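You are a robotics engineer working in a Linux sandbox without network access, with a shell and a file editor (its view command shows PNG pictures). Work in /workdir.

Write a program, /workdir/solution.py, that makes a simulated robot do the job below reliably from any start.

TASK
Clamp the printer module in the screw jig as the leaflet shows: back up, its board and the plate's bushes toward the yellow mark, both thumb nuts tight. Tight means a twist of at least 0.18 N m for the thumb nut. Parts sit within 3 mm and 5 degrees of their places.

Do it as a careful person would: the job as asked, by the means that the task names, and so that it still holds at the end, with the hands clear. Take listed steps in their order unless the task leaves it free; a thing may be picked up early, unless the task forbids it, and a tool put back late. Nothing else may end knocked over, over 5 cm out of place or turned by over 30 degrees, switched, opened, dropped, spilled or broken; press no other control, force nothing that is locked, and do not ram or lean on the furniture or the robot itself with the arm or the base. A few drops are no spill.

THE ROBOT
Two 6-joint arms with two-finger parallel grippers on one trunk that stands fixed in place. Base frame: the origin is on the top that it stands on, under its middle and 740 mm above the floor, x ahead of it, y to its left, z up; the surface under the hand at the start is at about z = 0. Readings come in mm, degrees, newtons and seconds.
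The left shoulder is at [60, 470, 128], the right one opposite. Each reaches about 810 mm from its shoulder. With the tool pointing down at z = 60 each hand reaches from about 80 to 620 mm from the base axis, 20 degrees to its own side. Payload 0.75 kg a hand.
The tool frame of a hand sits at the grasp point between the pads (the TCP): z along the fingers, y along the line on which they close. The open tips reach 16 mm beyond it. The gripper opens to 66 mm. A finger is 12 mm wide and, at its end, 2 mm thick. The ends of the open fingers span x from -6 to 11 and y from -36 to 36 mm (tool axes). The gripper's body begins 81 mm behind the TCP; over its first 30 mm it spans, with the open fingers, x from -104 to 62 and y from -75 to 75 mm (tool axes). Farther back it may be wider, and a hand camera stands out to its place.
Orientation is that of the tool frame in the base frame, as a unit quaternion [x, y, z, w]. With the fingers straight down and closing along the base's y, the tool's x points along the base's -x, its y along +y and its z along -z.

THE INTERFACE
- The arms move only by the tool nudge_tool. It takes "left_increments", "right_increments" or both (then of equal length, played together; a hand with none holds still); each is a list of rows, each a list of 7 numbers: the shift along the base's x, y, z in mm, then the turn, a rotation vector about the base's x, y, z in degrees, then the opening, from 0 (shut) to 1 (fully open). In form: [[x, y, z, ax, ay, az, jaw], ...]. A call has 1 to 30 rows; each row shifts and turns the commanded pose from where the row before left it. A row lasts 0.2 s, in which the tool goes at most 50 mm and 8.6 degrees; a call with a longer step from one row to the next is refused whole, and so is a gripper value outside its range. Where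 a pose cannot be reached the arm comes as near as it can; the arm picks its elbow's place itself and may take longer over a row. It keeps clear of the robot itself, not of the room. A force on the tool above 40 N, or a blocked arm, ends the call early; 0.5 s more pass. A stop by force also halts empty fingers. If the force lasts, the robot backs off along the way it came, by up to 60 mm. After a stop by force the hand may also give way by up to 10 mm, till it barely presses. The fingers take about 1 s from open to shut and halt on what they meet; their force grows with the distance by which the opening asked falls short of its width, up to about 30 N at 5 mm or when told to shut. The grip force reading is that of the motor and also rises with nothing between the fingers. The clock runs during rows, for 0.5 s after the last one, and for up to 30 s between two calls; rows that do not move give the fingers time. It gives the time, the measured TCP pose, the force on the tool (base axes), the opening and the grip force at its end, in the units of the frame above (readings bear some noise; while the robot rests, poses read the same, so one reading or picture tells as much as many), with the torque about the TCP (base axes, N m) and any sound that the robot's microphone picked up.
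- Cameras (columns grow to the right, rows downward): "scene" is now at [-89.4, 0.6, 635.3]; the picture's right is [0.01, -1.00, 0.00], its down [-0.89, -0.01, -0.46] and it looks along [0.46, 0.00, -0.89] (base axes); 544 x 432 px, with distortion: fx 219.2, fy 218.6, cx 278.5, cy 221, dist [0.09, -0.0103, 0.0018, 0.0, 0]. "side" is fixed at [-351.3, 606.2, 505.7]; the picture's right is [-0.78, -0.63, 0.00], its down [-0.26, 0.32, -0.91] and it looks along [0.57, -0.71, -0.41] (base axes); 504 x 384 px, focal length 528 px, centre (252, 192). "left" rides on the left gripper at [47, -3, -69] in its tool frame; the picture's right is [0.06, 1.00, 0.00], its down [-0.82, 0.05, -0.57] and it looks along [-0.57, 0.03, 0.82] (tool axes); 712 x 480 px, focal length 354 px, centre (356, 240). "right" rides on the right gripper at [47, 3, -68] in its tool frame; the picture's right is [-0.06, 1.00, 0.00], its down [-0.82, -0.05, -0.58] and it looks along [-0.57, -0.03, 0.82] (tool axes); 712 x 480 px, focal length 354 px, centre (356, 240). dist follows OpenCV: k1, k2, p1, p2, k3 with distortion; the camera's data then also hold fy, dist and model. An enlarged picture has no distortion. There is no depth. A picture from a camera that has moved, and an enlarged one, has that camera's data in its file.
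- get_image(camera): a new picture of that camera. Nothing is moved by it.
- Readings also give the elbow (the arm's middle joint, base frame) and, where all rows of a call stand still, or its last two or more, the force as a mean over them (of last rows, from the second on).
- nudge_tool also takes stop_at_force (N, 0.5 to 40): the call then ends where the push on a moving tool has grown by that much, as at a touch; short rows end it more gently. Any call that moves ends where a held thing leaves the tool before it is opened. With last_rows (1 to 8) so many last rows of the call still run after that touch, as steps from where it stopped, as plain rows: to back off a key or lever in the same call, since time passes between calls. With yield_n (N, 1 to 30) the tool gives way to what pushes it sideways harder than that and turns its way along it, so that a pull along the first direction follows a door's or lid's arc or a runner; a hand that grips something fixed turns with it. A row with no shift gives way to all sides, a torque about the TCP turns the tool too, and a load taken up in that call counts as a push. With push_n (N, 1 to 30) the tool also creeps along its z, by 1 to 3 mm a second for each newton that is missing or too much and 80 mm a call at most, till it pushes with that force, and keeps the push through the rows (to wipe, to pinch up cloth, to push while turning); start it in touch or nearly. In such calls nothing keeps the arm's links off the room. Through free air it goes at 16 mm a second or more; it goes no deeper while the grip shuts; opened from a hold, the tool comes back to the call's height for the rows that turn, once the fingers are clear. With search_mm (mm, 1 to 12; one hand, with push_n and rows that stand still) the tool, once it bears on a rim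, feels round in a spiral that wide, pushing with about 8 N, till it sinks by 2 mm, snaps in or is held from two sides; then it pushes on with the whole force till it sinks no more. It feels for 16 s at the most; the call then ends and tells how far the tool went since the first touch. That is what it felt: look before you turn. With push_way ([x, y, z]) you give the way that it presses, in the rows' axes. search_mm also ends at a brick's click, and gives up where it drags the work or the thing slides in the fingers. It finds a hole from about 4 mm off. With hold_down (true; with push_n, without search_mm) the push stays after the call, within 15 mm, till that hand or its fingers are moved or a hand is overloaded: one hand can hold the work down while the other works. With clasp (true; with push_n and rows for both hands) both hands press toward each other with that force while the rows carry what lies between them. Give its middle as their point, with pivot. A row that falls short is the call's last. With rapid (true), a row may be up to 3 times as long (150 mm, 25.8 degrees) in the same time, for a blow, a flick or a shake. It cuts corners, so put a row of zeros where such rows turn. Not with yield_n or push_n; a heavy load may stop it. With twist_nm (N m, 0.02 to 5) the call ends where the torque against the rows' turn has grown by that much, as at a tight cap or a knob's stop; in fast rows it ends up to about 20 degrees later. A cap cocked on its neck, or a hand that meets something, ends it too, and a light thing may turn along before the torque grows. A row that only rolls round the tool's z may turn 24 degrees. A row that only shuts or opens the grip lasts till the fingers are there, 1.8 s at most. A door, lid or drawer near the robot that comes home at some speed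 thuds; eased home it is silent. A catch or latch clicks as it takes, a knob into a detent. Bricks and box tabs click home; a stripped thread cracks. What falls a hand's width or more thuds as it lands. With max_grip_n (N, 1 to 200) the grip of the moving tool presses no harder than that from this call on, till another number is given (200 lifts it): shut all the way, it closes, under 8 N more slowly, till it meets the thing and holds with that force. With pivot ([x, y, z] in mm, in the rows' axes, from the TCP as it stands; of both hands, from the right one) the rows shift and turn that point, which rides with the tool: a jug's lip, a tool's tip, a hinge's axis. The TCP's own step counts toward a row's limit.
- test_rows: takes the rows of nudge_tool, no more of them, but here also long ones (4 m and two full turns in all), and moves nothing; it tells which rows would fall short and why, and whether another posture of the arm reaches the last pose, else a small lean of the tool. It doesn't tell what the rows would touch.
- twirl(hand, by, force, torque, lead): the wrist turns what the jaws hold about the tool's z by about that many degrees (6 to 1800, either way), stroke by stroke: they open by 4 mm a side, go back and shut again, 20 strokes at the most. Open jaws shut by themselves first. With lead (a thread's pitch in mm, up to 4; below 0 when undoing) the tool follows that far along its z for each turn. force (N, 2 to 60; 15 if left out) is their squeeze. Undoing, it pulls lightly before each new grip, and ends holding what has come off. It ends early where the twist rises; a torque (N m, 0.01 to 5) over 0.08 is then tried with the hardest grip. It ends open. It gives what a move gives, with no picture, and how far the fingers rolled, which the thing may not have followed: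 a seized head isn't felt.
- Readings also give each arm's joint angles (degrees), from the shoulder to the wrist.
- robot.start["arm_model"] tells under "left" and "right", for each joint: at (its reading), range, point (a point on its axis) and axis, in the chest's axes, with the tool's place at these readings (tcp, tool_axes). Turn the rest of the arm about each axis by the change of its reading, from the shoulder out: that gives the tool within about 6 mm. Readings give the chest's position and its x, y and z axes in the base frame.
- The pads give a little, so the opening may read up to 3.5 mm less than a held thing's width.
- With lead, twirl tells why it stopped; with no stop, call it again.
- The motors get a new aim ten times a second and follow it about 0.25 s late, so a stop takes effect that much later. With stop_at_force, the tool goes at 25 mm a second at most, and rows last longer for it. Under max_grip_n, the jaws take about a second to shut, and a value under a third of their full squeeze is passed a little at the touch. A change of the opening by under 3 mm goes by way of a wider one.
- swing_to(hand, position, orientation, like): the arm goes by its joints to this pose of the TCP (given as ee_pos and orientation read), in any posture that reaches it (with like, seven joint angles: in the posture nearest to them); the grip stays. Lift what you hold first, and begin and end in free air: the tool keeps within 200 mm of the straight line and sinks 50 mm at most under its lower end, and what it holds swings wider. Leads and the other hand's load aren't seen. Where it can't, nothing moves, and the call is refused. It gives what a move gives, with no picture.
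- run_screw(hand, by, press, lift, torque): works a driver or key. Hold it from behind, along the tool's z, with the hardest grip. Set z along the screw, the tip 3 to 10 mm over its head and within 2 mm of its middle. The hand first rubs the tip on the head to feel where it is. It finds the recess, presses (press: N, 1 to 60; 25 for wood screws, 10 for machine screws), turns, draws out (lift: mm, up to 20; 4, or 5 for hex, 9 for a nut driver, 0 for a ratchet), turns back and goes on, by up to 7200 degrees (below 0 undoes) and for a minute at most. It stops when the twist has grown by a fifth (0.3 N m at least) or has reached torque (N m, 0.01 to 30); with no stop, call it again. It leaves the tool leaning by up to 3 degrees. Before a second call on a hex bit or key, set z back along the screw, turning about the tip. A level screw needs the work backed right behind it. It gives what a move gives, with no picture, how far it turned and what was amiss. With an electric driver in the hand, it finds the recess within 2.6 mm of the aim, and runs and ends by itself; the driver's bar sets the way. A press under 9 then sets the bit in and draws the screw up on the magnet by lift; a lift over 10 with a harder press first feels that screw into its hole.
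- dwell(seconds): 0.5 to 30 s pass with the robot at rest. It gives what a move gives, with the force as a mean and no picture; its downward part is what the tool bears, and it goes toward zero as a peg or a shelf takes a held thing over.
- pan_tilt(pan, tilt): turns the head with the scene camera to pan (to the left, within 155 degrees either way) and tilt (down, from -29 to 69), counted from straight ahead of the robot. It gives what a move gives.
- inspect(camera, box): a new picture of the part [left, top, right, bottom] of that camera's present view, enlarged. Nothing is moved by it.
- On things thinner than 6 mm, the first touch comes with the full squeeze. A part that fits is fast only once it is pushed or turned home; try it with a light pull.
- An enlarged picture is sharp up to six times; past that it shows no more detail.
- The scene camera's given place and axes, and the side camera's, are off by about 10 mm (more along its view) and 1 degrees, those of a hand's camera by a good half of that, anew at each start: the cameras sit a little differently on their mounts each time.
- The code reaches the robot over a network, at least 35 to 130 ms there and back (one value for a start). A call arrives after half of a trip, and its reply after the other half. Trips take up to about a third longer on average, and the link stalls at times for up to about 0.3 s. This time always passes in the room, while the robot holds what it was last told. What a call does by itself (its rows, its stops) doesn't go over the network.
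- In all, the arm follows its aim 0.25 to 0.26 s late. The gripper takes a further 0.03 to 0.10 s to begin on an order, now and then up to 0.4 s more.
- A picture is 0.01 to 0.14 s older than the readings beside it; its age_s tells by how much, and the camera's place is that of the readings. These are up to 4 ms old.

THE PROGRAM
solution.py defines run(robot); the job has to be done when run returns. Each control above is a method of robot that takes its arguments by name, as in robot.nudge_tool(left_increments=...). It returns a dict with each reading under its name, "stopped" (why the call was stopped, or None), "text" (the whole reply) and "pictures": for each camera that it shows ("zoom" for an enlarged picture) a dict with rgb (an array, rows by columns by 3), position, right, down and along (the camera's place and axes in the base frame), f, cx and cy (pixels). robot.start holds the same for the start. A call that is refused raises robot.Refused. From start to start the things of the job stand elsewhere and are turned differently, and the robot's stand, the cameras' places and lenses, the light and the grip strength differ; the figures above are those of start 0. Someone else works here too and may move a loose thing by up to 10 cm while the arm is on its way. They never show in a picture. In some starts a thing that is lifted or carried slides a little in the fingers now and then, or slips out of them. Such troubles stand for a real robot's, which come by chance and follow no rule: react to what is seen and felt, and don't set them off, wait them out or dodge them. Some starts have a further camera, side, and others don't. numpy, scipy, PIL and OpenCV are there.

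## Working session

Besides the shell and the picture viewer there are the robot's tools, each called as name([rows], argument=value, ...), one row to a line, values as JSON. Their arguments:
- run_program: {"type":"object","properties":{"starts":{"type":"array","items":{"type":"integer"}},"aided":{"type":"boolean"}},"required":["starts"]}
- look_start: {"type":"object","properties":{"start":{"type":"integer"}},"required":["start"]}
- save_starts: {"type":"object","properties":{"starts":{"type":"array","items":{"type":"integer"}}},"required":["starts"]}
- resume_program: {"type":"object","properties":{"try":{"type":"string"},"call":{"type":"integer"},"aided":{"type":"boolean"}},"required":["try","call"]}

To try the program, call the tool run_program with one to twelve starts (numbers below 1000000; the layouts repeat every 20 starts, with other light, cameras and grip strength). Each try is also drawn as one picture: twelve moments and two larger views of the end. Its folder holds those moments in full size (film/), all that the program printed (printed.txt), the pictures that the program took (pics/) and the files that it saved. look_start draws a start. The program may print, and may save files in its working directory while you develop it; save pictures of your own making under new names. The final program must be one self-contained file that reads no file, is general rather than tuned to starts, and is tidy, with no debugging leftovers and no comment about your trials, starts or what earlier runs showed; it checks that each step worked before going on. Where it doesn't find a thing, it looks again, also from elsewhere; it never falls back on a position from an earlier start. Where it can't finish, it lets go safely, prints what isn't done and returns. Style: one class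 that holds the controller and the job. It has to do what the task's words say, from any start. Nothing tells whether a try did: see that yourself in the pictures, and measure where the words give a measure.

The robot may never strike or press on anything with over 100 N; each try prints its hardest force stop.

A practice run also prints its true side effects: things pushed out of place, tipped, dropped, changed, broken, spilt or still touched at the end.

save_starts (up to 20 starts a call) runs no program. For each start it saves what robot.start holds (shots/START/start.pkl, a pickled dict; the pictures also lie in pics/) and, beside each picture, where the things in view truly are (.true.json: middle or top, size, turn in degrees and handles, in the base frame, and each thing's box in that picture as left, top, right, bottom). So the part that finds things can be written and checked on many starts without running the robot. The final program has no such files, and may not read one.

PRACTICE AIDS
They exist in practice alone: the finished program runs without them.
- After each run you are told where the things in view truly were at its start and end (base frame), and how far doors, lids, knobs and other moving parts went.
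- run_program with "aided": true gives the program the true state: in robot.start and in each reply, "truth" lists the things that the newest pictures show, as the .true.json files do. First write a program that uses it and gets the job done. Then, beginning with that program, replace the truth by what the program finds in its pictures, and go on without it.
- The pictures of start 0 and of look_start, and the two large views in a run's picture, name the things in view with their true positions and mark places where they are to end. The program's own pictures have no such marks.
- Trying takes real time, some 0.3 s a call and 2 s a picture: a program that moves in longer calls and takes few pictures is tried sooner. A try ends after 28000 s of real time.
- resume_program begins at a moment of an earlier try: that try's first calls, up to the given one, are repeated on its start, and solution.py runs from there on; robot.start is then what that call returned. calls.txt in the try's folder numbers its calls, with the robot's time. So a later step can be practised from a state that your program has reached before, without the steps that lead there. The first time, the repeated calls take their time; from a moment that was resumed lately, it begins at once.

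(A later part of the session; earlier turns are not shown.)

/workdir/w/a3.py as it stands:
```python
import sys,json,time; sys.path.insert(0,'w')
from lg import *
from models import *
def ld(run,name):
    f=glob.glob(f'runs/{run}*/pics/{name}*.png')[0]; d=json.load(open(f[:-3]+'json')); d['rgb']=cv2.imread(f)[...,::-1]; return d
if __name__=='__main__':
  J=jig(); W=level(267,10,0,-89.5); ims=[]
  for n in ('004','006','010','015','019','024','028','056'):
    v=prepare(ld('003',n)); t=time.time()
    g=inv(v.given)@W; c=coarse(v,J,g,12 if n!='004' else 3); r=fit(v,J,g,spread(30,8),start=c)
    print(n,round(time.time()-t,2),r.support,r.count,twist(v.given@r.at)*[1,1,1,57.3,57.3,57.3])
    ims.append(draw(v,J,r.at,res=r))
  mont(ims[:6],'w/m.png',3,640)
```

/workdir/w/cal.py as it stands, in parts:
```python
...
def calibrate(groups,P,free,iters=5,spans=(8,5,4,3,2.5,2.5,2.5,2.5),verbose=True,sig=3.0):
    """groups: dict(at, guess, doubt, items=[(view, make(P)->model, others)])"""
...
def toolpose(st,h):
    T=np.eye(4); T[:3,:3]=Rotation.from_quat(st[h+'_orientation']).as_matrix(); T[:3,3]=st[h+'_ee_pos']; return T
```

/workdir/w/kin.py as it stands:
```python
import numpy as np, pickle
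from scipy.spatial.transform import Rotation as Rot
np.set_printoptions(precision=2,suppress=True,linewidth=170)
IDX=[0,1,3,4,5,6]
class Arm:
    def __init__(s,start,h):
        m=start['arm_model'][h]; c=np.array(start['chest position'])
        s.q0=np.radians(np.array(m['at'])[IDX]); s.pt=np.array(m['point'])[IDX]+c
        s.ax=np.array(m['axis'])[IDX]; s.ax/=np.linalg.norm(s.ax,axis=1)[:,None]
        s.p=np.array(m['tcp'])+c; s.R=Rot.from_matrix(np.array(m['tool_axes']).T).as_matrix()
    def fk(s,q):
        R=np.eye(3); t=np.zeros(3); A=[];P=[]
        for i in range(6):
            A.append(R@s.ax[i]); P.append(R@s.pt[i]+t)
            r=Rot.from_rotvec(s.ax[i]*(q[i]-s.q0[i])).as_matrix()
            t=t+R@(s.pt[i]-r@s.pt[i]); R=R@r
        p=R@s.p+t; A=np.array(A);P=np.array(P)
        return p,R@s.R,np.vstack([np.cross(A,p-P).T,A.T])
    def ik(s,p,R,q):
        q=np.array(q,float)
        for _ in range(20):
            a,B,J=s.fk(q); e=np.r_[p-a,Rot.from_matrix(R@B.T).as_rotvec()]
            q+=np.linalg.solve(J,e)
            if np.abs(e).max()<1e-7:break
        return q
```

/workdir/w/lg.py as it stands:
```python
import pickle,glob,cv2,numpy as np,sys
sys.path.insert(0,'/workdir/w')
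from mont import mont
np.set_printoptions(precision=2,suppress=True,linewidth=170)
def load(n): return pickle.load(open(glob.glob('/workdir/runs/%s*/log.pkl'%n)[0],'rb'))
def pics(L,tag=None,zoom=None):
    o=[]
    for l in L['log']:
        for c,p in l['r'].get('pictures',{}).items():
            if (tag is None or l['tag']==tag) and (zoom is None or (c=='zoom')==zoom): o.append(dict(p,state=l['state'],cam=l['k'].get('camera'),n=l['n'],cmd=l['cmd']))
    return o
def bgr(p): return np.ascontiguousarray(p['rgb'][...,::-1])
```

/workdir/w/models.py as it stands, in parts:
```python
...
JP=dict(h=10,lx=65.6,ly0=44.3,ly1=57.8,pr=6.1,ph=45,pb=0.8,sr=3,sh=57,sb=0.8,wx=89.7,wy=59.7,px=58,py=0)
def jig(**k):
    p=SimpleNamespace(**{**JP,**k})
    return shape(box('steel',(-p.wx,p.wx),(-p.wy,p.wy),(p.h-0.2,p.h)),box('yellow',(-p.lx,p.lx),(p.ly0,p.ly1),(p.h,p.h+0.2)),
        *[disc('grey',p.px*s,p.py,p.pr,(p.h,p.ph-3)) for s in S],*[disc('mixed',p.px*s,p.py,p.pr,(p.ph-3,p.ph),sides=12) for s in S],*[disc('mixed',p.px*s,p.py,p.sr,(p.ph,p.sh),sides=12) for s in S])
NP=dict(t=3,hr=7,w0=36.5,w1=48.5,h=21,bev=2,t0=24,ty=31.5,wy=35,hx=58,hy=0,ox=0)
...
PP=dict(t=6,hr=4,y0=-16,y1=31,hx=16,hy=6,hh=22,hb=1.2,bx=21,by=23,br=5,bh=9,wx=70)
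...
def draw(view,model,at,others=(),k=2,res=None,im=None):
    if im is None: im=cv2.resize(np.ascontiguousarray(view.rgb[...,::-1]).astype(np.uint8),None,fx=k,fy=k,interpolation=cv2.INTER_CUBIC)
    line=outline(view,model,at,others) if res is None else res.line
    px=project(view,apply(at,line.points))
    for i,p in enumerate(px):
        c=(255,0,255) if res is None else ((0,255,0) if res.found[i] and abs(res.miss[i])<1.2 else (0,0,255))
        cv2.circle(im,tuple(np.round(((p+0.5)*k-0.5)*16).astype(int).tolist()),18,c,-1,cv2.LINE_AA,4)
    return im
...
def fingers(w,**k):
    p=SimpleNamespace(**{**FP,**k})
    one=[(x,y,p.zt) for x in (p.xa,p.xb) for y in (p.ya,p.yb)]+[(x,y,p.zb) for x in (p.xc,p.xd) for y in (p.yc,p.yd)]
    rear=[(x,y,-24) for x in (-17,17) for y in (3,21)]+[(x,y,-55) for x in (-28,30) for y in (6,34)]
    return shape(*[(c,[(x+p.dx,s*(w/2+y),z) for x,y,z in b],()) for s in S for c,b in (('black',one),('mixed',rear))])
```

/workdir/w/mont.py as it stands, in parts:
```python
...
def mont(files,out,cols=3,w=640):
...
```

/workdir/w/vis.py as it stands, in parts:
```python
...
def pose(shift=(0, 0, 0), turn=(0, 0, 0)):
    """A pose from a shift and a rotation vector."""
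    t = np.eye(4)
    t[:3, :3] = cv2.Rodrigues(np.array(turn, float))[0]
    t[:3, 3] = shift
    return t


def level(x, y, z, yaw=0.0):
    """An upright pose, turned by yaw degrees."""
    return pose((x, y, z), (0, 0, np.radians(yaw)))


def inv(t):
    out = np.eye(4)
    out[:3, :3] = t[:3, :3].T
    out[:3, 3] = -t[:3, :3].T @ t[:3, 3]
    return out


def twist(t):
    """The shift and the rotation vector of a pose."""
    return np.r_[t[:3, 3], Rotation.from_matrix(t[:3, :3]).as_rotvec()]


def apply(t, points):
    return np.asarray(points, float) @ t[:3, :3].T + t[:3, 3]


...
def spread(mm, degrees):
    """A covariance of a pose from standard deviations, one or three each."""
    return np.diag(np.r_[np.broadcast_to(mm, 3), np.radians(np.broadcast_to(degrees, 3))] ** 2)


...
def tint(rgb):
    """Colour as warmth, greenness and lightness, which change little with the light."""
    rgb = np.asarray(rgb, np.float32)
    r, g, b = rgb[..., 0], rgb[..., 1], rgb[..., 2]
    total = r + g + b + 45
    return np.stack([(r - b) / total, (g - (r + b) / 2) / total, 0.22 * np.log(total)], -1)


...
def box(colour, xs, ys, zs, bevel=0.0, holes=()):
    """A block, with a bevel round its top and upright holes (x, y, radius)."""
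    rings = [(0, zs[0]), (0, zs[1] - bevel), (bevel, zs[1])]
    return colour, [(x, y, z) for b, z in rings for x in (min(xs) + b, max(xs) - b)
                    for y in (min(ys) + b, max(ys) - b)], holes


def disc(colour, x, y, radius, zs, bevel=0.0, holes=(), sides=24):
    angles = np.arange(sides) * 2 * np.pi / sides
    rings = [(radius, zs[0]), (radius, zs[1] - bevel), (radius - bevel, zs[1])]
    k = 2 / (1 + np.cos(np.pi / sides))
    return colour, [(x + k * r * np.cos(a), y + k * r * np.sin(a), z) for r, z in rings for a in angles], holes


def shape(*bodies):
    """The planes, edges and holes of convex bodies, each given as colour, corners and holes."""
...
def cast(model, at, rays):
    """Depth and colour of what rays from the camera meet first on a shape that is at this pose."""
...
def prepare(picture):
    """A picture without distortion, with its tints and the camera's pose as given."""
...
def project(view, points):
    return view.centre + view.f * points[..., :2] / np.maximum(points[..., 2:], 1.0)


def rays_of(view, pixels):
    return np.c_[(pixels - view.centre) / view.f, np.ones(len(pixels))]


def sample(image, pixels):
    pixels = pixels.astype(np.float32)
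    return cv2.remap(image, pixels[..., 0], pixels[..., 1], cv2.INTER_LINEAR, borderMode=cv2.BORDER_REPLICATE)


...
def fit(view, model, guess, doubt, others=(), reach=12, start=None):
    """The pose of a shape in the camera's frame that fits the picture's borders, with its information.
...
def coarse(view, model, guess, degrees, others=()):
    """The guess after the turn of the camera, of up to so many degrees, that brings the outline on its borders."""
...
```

View /workdir/w/m.png

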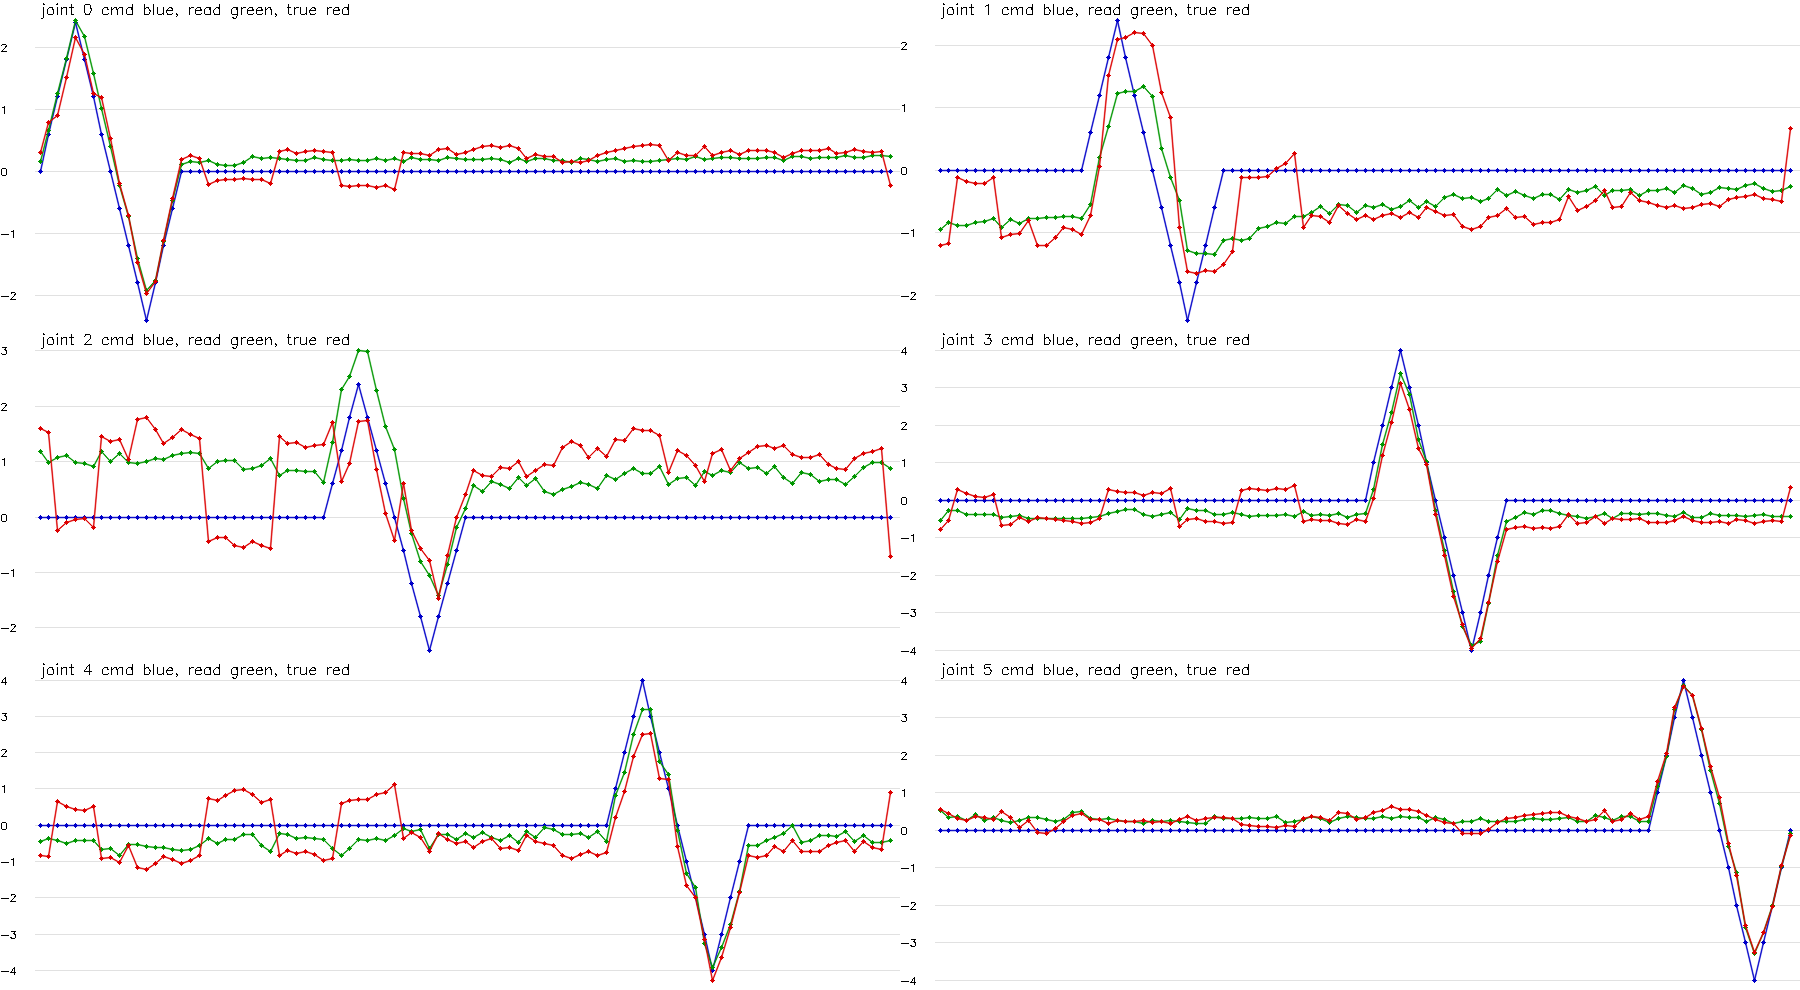

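```bash
cd /workdir; cat > w/a7.py <<'EOF'
import sys; sys.path.insert(0,'w')
from cal import *
o,M=pickle.load(open('w/a6.pkl','rb'))
for i in list(range(0,9))+[17,18,19,20]: print(i,round(o[i]['sup'],2),twist(o[i]['given']@o[i]['at'])*[1,1,1,57.3,57.3,57.3])
L=load('005'); P=pics(L,'step'); J=jig(); F=fingers(66.2); ims=[]
for i in (1,2):
    v=prepare(P[i]); ims.append(draw(v,J,o[i]['at'],[(F,M)],k=4,res=fit(v,J,o[i]['at'],spread(.001,.001),[(F,M)],reach=3))[0:1200,600:2400])
mont(ims,'w/m.png',2,950)
EOF
python3 w/a7.py
```

```text
0 0.97 [283.81   2.6    0.35   1.05  -5.92 -84.83]
1 0.95 [283.96   2.93   0.78   1.1   -5.96 -84.82]
2 0.94 [284.66   3.92   1.66   2.32  -6.44 -84.54]
3 0.94 [284.74   4.54   2.03   2.28  -6.33 -84.52]
4 0.93 [284.82   4.86   2.53   2.27  -6.27 -84.53]
5 0.93 [284.93   4.71   2.54   2.24  -6.32 -84.54]
6 0.94 [284.84   4.19   2.15   2.29  -6.39 -84.53]
7 0.97 [284.24   3.28   1.     1.14  -5.95 -84.76]
8 0.95 [283.86   2.92   0.72   1.12  -5.94 -84.83]
17 0.94 [283.5    2.53   0.41   1.06  -5.96 -84.85]
18 0.93 [282.89   2.99   0.36   1.13  -6.   -84.72]
19 0.93 [283.     3.48   0.88   2.26  -6.33 -84.38]
20 0.92 [282.58   3.5    0.96   2.2   -6.22 -84.33]
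```

View /workdir/w/m.png

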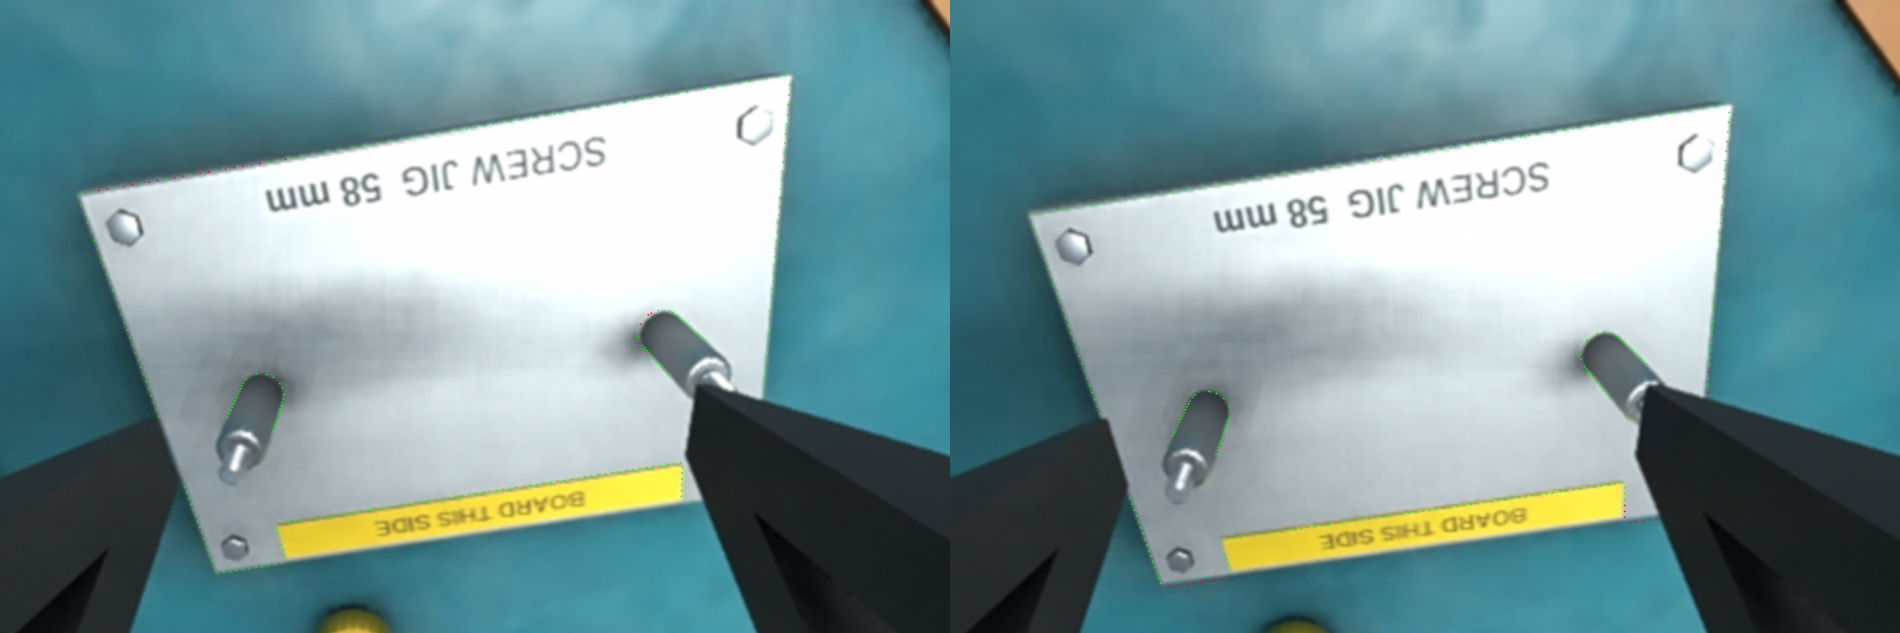

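```bash
cd /workdir; cat > w/a8.py <<'EOF'
import sys; sys.path.insert(0,'w')
from cal import *
from a3 import ld
def rect(v,at,x0,x1,y0,y1,z,k=20):
    X,Y=np.meshgrid(np.arange(x0,x1,1/k)+.5/k,np.arange(y1,y0,-1/k)-.5/k); px=project(v,apply(at,np.stack([X,Y,0*X+z],-1)))
    im=np.ascontiguousarray(sample(v.rgb,px)[...,::-1]).astype(np.uint8)
    for x in range(int(np.ceil(x0/5)*5),x1,5): cv2.line(im,(int((x-x0)*k),0),(int((x-x0)*k),12),(0,0,255)); cv2.putText(im,str(x),(int((x-x0)*k)-8,24),0,.4,(0,0,255))
    for y in range(int(np.ceil(y0/5)*5),y1,5): cv2.line(im,(0,int((y1-y)*k)),(12,int((y1-y)*k)),(0,0,255)); cv2.putText(im,str(y),(14,int((y1-y)*k)+4),0,.4,(0,0,255))
    return im
if __name__=='__main__':
  ims=[]
  for n,t in (('007',[284.25,1.4,0.34,0.89,-6.16,-85.05]),('025',[272.58,6.3,-3.89,0.4,-5.59,-84.17]),('020',[277.77,4.3,-1.97,0.37,-5.79,-84.38]),('004',[261.57,-1.48,0.72,-0.39,-1.02,-89.41])):
    v=prepare(ld('003',n)); at=inv(v.given)@pose(t[:3],np.radians(t[3:]))
    for s in (1,-1):
        a=(55,95) if s>0 else (-95,-55)
        p=project(v,apply(at,[75*s,50,10]))
        if np.all(p>0) and np.all(p<v.size): ims.append(rect(v,at,*a,38,66,10,15))
  mont(ims[:6],'w/m.png',3,600)
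EOF
python3 w/a8.py
```

```text
(no output)
```

View /workdir/w/m.png

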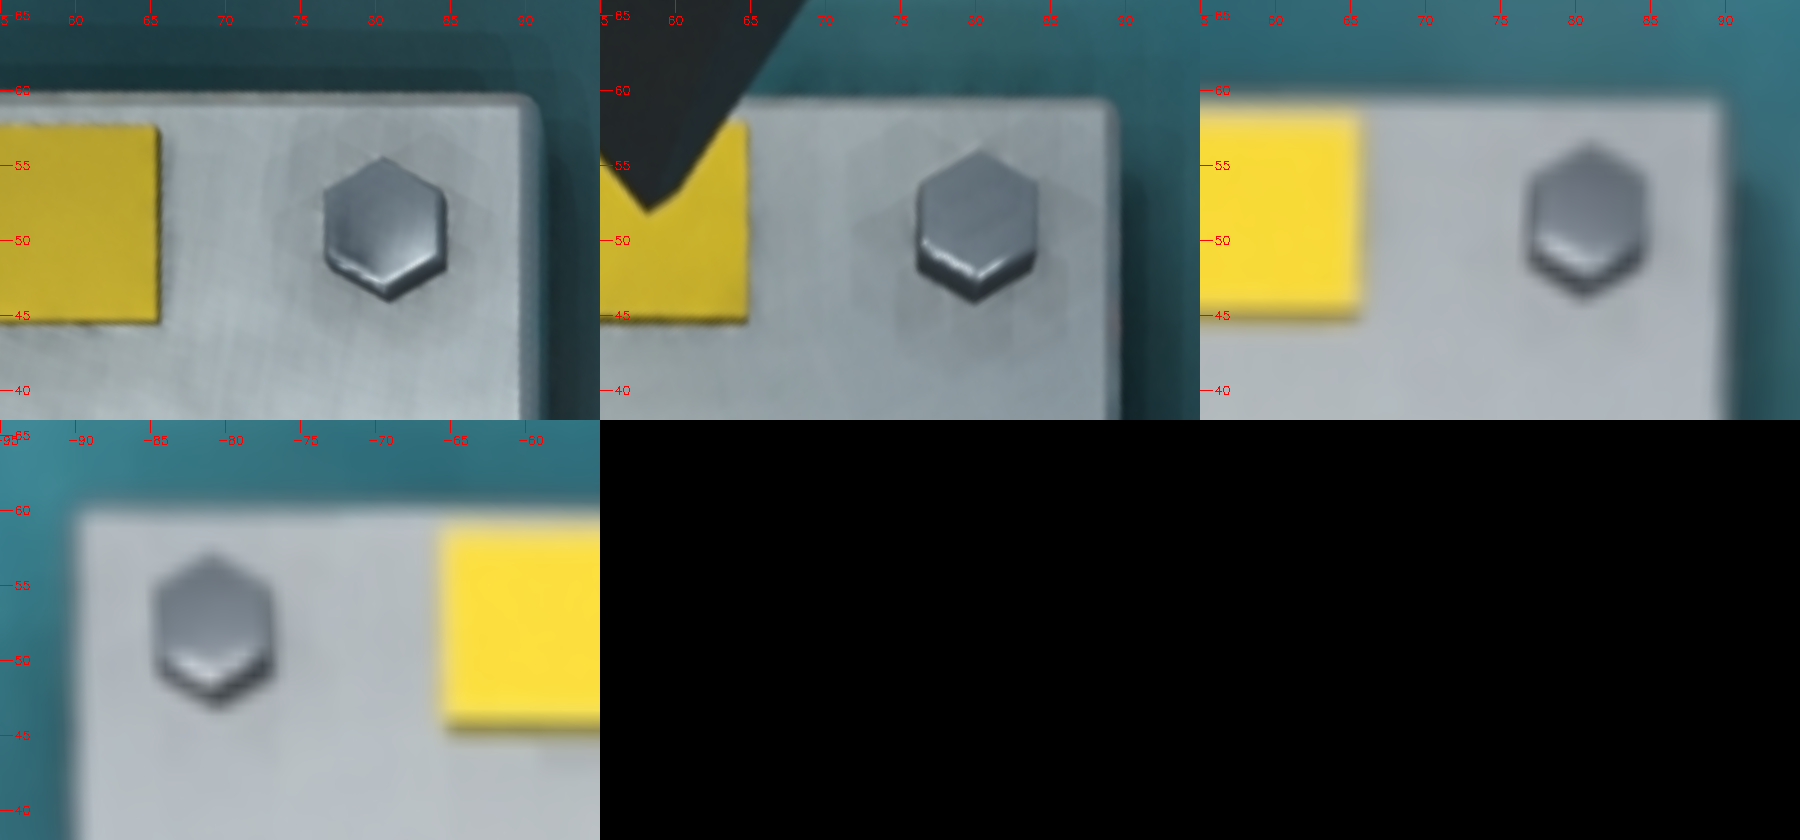

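```bash
cd /workdir; python3 - <<'EOF'
s=open('w/models.py').read()
i=s.index('JP=dict'); j=s.index('NP=dict')
s=s[:i]+'''JP=dict(h=10,lx=65.2,ly0=44.6,ly1=57.5,lh=0.5,pr=6.05,ph=45,sr=3,sh=57,wx=89.5,wy=59.5,px=58,py=0,ze=9.5,bx=80,by=50,br=4.4,bh=12,bolts=1)
def jig(**k):
    p=SimpleNamespace(**{**JP,**k})
    return shape(box('steel',(-p.wx,p.wx),(-p.wy,p.wy),(p.ze-0.2,p.ze)),box('yellow',(-p.lx,p.lx),(p.ly0,p.ly1),(p.h+p.lh-0.1,p.h+p.lh)),box('mixed',(-p.lx,p.lx),(p.ly1,p.wy+0.5),(p.h-1,p.h+p.lh)),
        *[('grey',[(p.bx*s+p.br*np.sin(a),p.by*r+p.br*np.cos(a),z) for a in np.arange(6)*np.pi/3 for z in (p.h,p.bh)],()) for s in S for r in S if p.bolts],
        *[disc('grey',p.px*s,p.py,p.pr,(p.h,p.ph-3)) for s in S],*[disc('mixed',p.px*s,p.py,p.pr,(p.ph-3,p.ph),sides=12) for s in S],*[disc('mixed',p.px*s,p.py,p.sr,(p.ph,p.sh),sides=12) for s in S])
'''+s[j:]
open('w/models.py','w').write(s)
EOF
cat > w/a9.py <<'EOF'
import sys; sys.path.insert(0,'w')
from cal import *
from kin import Arm,IDX
from scipy.optimize import least_squares
import functools
o,M=pickle.load(open('w/a6.pkl','rb')); L=load('005'); P=pics(L,'step')+pics(L,'pose'); a=Arm(L['start'],'right'); F=fingers(66.2)
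sel=list(range(0,97,3))+list(range(97,108)); V={i:prepare(P[i]) for i in sel}
def evaluate(J,name,sel=sel):
    R=[fit(V[i],J,o[i]['at'],spread(5,3),[(F,M)],reach=6) for i in sel]
    def cam(x,i):
        p,Rm,_=a.fk(o[i]['qr']+x[:6]); T=np.eye(4);T[:3,:3]=Rm;T[:3,3]=p
        return T@pose(x[6:9],x[9:12])@inv(M)
    def res(x,raw=False):
        W=level(267,10,0,-89.5)@pose(x[12:15],x[15:18]); out=[]
        for i,r in zip(sel,R):
            e=twist(inv(inv(cam(x,i))@W@level(0,0,50))@r.at@level(0,0,50)); out.append(e)
        out=np.array(out)
        if raw: return out*[1,1,1,57.3,57.3,57.3]
        return np.r_[(out/np.r_[.3,.3,.3,np.radians([.3,.3,.2])]).ravel(),x[:6]/np.radians(3),x[6:9]/1,x[9:12]/np.radians(.3),x[12:15]/[10,10,2],x[15:18]/np.radians([.3,.3,2])]
    s=least_squares(res,np.zeros(18),x_scale='jac'); e=res(s.x,True)
    print(name,'sup %.2f'%np.mean([r.support for r in R]),'steps',e[:-11].std(0),'poses',e[-11:].std(0),'mean',e[-11:].mean(0))
    return s.x,e
if __name__=='__main__':
    x,e=evaluate(jig(),'new'); print(np.degrees(x[:6]),x[6:9],np.degrees(x[9:12]),x[12:15],np.degrees(x[15:])); print(e[-11:])
    evaluate(jig(bolts=0),'nobolts')
    groups=[dict(at=o[i]['at'],guess=o[i]['at'],doubt=spread(5,3),items=[(V[i],jig,[(F,M)])]) for i in sel[-13:]]
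    Q=calibrate(groups,JP,['lx','ly0','lh','wx','wy','bx','by','br','bh','pr'],iters=4,spans=(4,2.5),sig=0.5)
    evaluate(jig(**Q),'cal')
EOF
python3 w/a9.py
```

```text
new sup 0.95 steps [0.17 0.16 0.13 0.1  0.08 0.08] poses [0.49 0.51 0.79 0.2  0.29 0.18] mean [-0.04  0.07 -0.21 -0.06 -0.    0.  ]
[-1.3  -1.45  1.11  4.94 -1.    2.83] [-1.09  0.86  2.32] [0.31 0.47 0.03] [-1.28 -1.74  1.87] [-0.1  -0.15 -0.19]
[[ 0.03  0.12 -0.6  -0.02 -0.    0.16]
 [ 0.17  0.03 -0.26 -0.12  0.21 -0.05]
 [-0.25  0.56  0.29 -0.28 -0.15  0.1 ]
 [-0.29 -0.08 -0.33 -0.27  0.41 -0.03]
 [ 0.27 -0.56  0.74 -0.05 -0.25 -0.02]
 [ 0.19 -0.09 -0.37  0.26  0.21 -0.21]
 [-0.41 -1.04 -0.6   0.32  0.27 -0.29]
 [ 0.68  0.87 -2.28 -0.11 -0.62  0.41]
 [-1.26  0.43  0.47 -0.38  0.26  0.1 ]
 [ 0.34  0.15  0.46  0.07 -0.21 -0.06]
 [ 0.11  0.39  0.21 -0.08 -0.16 -0.09]]
nobolts sup 0.98 steps [0.19 0.15 0.13 0.12 0.1  0.09] poses [0.52 0.49 0.8  0.2  0.28 0.19] mean [-0.05  0.06 -0.19 -0.06 -0.02 -0.02]
0 med 0.57 in1 0.86 lx=65.19 ly0=44.39 lh=0.50 wx=89.44 wy=59.43 bx=80.04 by=50.02 br=4.43 bh=12.10 pr=6.05
1 med 0.24 in1 0.95 lx=65.16 ly0=44.36 lh=0.73 wx=89.39 wy=59.43 bx=80.05 by=50.01 br=4.45 bh=12.24 pr=6.05
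2 med 0.20 in1 0.95 lx=65.12 ly0=44.35 lh=0.89 wx=89.38 wy=59.44 bx=80.09 by=50.02 br=4.47 bh=12.29 pr=6.05
3 med 0.18 in1 0.96 lx=65.09 ly0=44.33 lh=1.02 wx=89.37 wy=59.45 bx=80.10 by=50.04 br=4.48 bh=12.32 pr=6.05
sd [0.1  0.08 0.16 0.07 0.04 0.08 0.06 0.05 0.2  0.02]
cal sup 0.95 steps [0.17 0.15 0.12 0.08 0.07 0.07] poses [0.52 0.45 0.71 0.16 0.24 0.14] mean [-0.05  0.08 -0.16 -0.07 -0.01  0.  ]
```

```bash
cd /workdir; cat > w/b1.py <<'EOF'
import sys,json; sys.path.insert(0,'w')
from cal import *
J=jig(); ims=[]
for i in range(20):
    s=pickle.load(open(f'shots/{i}/start.pkl','rb')); v=prepare(s['pictures']['scene']); T=json.load(open(f'shots/{i}/pics/000_scene.true.json'))['things']
    X,Y=np.meshgrid(np.arange(700,-50,-2.),np.arange(600,-600,-2.),indexing='ij'); im=sample(v.rgb,project(v,apply(inv(v.given),np.stack([X,Y,0*X+10],-1)))); t=tint(im)
    yel=((t[...,0]>0.12)&(t[...,1]>0.05)).astype(np.uint8); n,lab,st,c=cv2.connectedComponentsWithStats(yel); best=None
    for k in range(1,n):
        if st[k,4]<100: continue
        pts=np.c_[X[lab==k],Y[lab==k]]; (cx,cy),(w,h),a=cv2.minAreaRect(pts.astype(np.float32))
        if 115<max(w,h)<145 and min(w,h)<22:
            g=inv(v.given)@level(cx-51,cy,0,-90); r=fit(v,J,g,spread([10,10,1],[.3,.3,10]),reach=6)
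            if best is None or r.support>best.support: best=r
    W=v.given@best.at; j=W[:3,3]; D=lambda p:'%d/%d'%(np.hypot(p[0]-60,p[1]-470),np.hypot(p[0]-60,p[1]+470))
    print(i,'jig',j[:2].round(),round(np.degrees(twist(W)[5])+90),'%.2f'%best.support,D(j),'|',' '.join(x['name'].split()[-1][:4]+' '+D(x['centre']) for x in T[:5]),'leaf %d'%(T[5]['centre'][0]-96-j[0]))
    ims.append(np.ascontiguousarray(im[...,::-1]).astype(np.uint8))
mont([ims[i] for i in (1,4,8,13,16,18)],'w/m.png',3,600)
EOF
python3 w/b1.py
```

```text
0 jig [261.  -2.] 1 1.00 512/509 | nest 326/644 modu 331/750 plat 719/383 nut 582/364 nut 596/527 leaf 173
1 jig [292. -79.] 0 0.98 595/455 | nest 408/769 modu 556/642 plat 804/377 nut 608/375 nut 650/519 leaf 218
2 jig [261.  -2.] 0 1.00 512/509 | nest 269/671 modu 354/750 plat 763/349 nut 637/343 nut 669/416 leaf 222
3 jig [253.  -5.] 1 0.96 512/503 | nest 312/637 modu 342/746 plat 823/357 nut 592/530 nut 744/338 leaf 116
4 jig [324. -79.] 0 0.96 608/472 | nest 306/721 modu 506/708 plat 723/258 nut 705/501 nut 761/378 leaf 187
5 jig [329.   4.] 1 0.84 538/544 | nest 362/638 modu 501/717 plat 732/468 nut 573/641 nut 673/413 leaf 192
6 jig [293. -49.] -2 0.93 568/481 | nest 317/627 modu 396/709 plat 642/332 nut 365/610 nut 724/448 leaf 176
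7 jig [321.  25.] 0 1.00 515/559 | nest 313/677 modu 397/705 plat 570/391 nut 627/604 nut 714/407 leaf 182
8 jig [335. -41.] 1 1.00 579/509 | nest 484/466 modu 464/722 plat 822/265 nut 720/491 nut 593/401 leaf 193
9 jig [316.  15.] 0 1.00 521/548 | nest 580/634 modu 378/750 plat 838/257 nut 448/673 nut 520/450 leaf 218
10 jig [316.   5.] 0 1.00 530/539 | nest 359/697 modu 464/764 plat 649/547 nut 449/549 nut 778/421 leaf 211
11 jig [312.  -0.] 1 1.00 533/533 | nest 307/715 modu 474/735 plat 751/393 nut 405/595 nut 643/395 leaf 193
12 jig [267. -38.] 0 1.00 548/479 | nest 325/757 modu 486/656 plat 730/407 nut 366/593 nut 595/545 leaf 215
13 jig [216.  -1.] 0 0.94 496/494 | nest 224/781 modu 417/703 plat 691/348 nut 506/603 nut 594/485 leaf 211
14 jig [314. -92.] 0 1.00 616/455 | nest 348/681 modu 499/684 plat 791/189 nut 835/377 nut 750/372 leaf 204
15 jig [308. -31.] 1 0.98 558/504 | nest 285/729 modu 441/736 plat 850/272 nut 721/472 nut 649/543 leaf 211
16 jig [283. -35.] 0 1.00 551/489 | nest 605/341 modu 391/618 plat 737/344 nut 907/292 nut 694/492 leaf 86
17 jig [320. -56.] 1 0.96 587/488 | nest 263/734 modu 505/702 plat 903/446 nut 600/354 nut 448/513 leaf 200
18 jig [308.  20.] 0 0.97 513/549 | nest 241/843 modu 382/682 plat 665/553 nut 550/682 nut 510/651 leaf -88
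19 jig [219. -77.] 0 1.00 569/423 | nest 290/651 modu 410/600 plat 941/216 nut 742/292 nut 554/515 leaf 188
```

View /workdir/w/m.png

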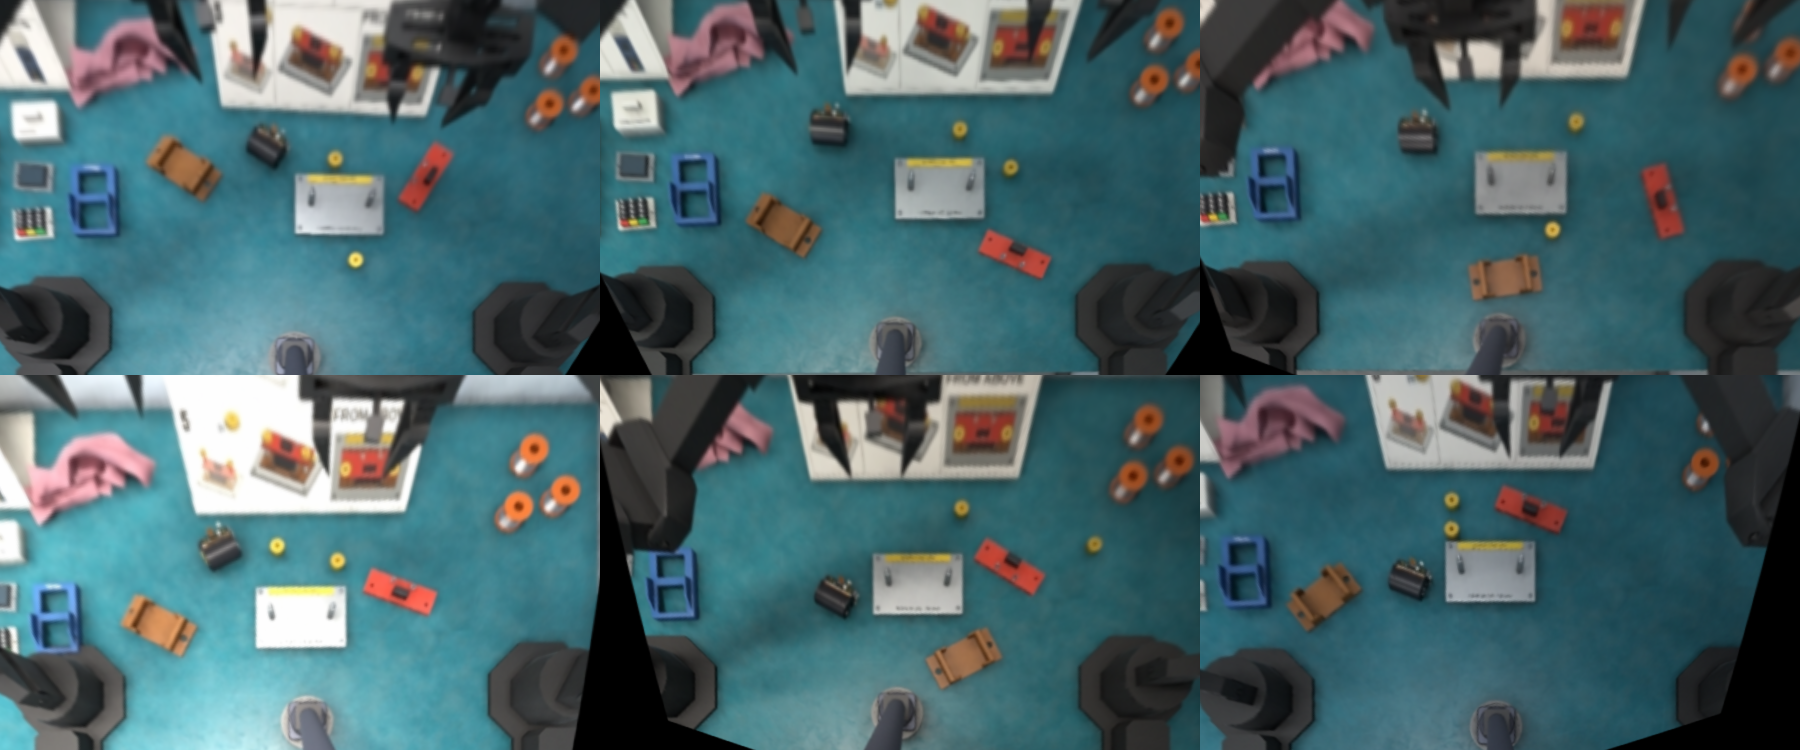

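```bash
cd /workdir; sed -i 's/^JP=dict(.*/JP=dict(h=10,lx=65.1,ly0=44.4,ly1=57.5,lh=0.8,pr=6.05,ph=45,sr=3,sh=57,wx=89.4,wy=59.45,px=58,py=0,ze=9.5,bx=80,by=50,br=4.5,bh=12.3,bolts=1)/' w/models.py; cat >> w/models.py <<'EOF'
UP=dict(r=14,h=16,hr=3,bev=0.5)
def nut(**k):
    p=SimpleNamespace(**{**UP,**k})
    return shape(disc('yellow',0,0,p.r,(0,p.h),p.bev,holes=[(0,0,p.hr)],sides=32))
def wire(view,model,at,k=2,im=None):
    if im is None: im=cv2.resize(np.ascontiguousarray(view.rgb[...,::-1]).astype(np.uint8),None,fx=k,fy=k,interpolation=cv2.INTER_CUBIC)
    e=model.edges; P=np.vstack([a+(b-a)*np.linspace(0,1,max(2,int(np.linalg.norm(b-a)/0.8)))[:,None] for a,b in zip(e[:,:3],e[:,3:6])]+[model.rims[:,:3]])
    s=apply(at,P); px=project(view,s); d,_=cast(model,at,rays_of(view,px))
    for p in px[d>s[:,2]-0.3]: cv2.circle(im,tuple(np.round(((p+0.5)*k-0.5)*16).astype(int).tolist()),16,(255,0,255),-1,cv2.LINE_AA,4)
    return im
EOF
cat > w/b2.py <<'EOF'
import sys; sys.path.insert(0,'w')
from cal import *
L=load('004'); F=fingers(66.2); M={}
for h,tag,i in (('left','printer module',0),('right','guide plate',0)):
    p=pics(L,tag,False)[i]; v=prepare(p); g=inv(v.given)@toolpose(p['state'],h)
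    r=fit(v,F,g,spread(3,0.35),reach=24,start=coarse(v,F,g,5)); M[h]=r.at; print(h,r.support,twist(inv(g)@r.at)*[1,1,1,57.3,57.3,57.3])
pickle.dump(M,open('w/M0.pkl','wb'))
ims=[]
for tag,h,make,P,W,free in (('module nest','left',nest,NP,level(175,164,0,-137),['t','hr','w1','h','bev','wy','hx','hy','ox']),('guide plate','right',plate,PP,level(329,-197,0,-39)@level(0,-7.5,0),['t','hr','y0','y1','hx','hy','hh','bx','by','br','bh'])):
    groups=[]; m=make()
    for p,z in zip(pics(L,tag,False),pics(L,tag,True)):
        v=prepare(p); oth=[(F,M[h])]; g=inv(v.given)@W
        r=fit(v,m,g,spread(30,8),oth,start=coarse(v,m,g,10,oth),reach=24); print(tag,r.support,twist(v.given@r.at)*[1,1,1,57.3,57.3,57.3])
        if r.support>0.5: groups.append(dict(at=r.at,guess=g,doubt=spread(30,8),items=[(v,make,oth),(prepare(z),make,oth)]))
    Q=calibrate(groups,P,free,iters=6,sig=1)
    for G in groups[:3]: ims.append(wire(G['items'][1][0],make(**Q),G['at']))
mont(ims,'w/m.png',3,660)
EOF
python3 w/b2.py
```

```text
left 0.43820224719101125 [ 5.54  0.48  1.73  0.26 -0.31 -0.2 ]
right 0.9583333333333334 [-2.33 -0.93 -2.57  0.12  0.07 -0.36]
module nest 0.7869565217391304 [ 175.73  146.58   12.31    2.73   -4.75 -137.35]
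module nest 0.8203125 [ 182.1   151.86   10.7     1.71   -3.98 -137.6 ]
module nest 0.8728813559322034 [ 189.7   151.1     7.91    1.55   -3.81 -137.59]
module nest 0.8317757009345794 [ 193.25  146.16    6.44    1.48   -2.81 -137.53]
0 med 0.40 in1 0.70 t=3.83 hr=6.92 w1=49.20 h=20.10 bev=1.67 wy=34.81 hx=58.04 hy=0.10 ox=0.03
1 med 0.27 in1 0.83 t=4.18 hr=6.88 w1=49.40 h=19.97 bev=1.58 wy=34.78 hx=58.01 hy=0.07 ox=0.06
2 med 0.23 in1 0.88 t=4.46 hr=6.86 w1=49.53 h=19.99 bev=1.51 wy=34.80 hx=58.00 hy=0.05 ox=0.08
3 med 0.19 in1 0.89 t=4.63 hr=6.87 w1=49.64 h=20.10 bev=1.56 wy=34.81 hx=58.01 hy=0.05 ox=0.04
4 med 0.19 in1 0.89 t=4.64 hr=6.87 w1=49.70 h=20.09 bev=1.55 wy=34.83 hx=58.00 hy=0.04 ox=0.00
5 med 0.17 in1 0.89 t=4.65 hr=6.87 w1=49.76 h=20.08 bev=1.55 wy=34.84 hx=58.00 hy=0.04 ox=-0.05
sd [0.16 0.04 0.07 0.17 0.1  0.03 0.06 0.04 0.07]
guide plate 0.9387755102040817 [ 336.9  -213.28    0.49   -3.41   -3.77  -32.68]
guide plate 0.8313725490196079 [ 340.   -214.07    1.15   -4.14   -4.81  -33.11]
guide plate 0.8700361010830325 [ 339.82 -216.02    4.03   -1.14   -3.86  -32.84]
guide plate 0.7608695652173914 [ 333.42 -212.13   -1.66   -3.72   -2.51  -32.36]
guide plate 0.8521739130434782 [ 331.3  -214.16   -1.52    0.04   -4.2   -32.81]
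0 med 0.50 in1 0.70 t=6.15 hr=3.61 y0=-15.91 y1=30.90 hx=15.66 hy=6.39 hh=22.15 bx=21.04 by=22.78 br=4.80 bh=9.60
1 med 0.32 in1 0.82 t=6.30 hr=3.55 y0=-15.94 y1=30.90 hx=15.61 hy=6.48 hh=22.30 bx=21.03 by=22.67 br=4.77 bh=9.98
2 med 0.27 in1 0.86 t=6.24 hr=3.51 y0=-15.98 y1=30.91 hx=15.59 hy=6.52 hh=22.22 bx=21.02 by=22.62 br=4.78 bh=10.00
3 med 0.24 in1 0.86 t=6.19 hr=3.48 y0=-16.01 y1=30.92 hx=15.58 hy=6.54 hh=22.17 bx=21.01 by=22.58 br=4.79 bh=10.02
4 med 0.21 in1 0.86 t=6.16 hr=3.47 y0=-16.03 y1=30.94 hx=15.58 hy=6.54 hh=22.14 bx=21.00 by=22.58 br=4.81 bh=10.00
5 med 0.19 in1 0.85 t=6.14 hr=3.47 y0=-16.04 y1=30.94 hx=15.58 hy=6.55 hh=22.12 bx=21.00 by=22.56 br=4.82 bh=9.99
sd [0.12 0.03 0.03 0.04 0.04 0.03 0.16 0.04 0.05 0.03 0.17]
```

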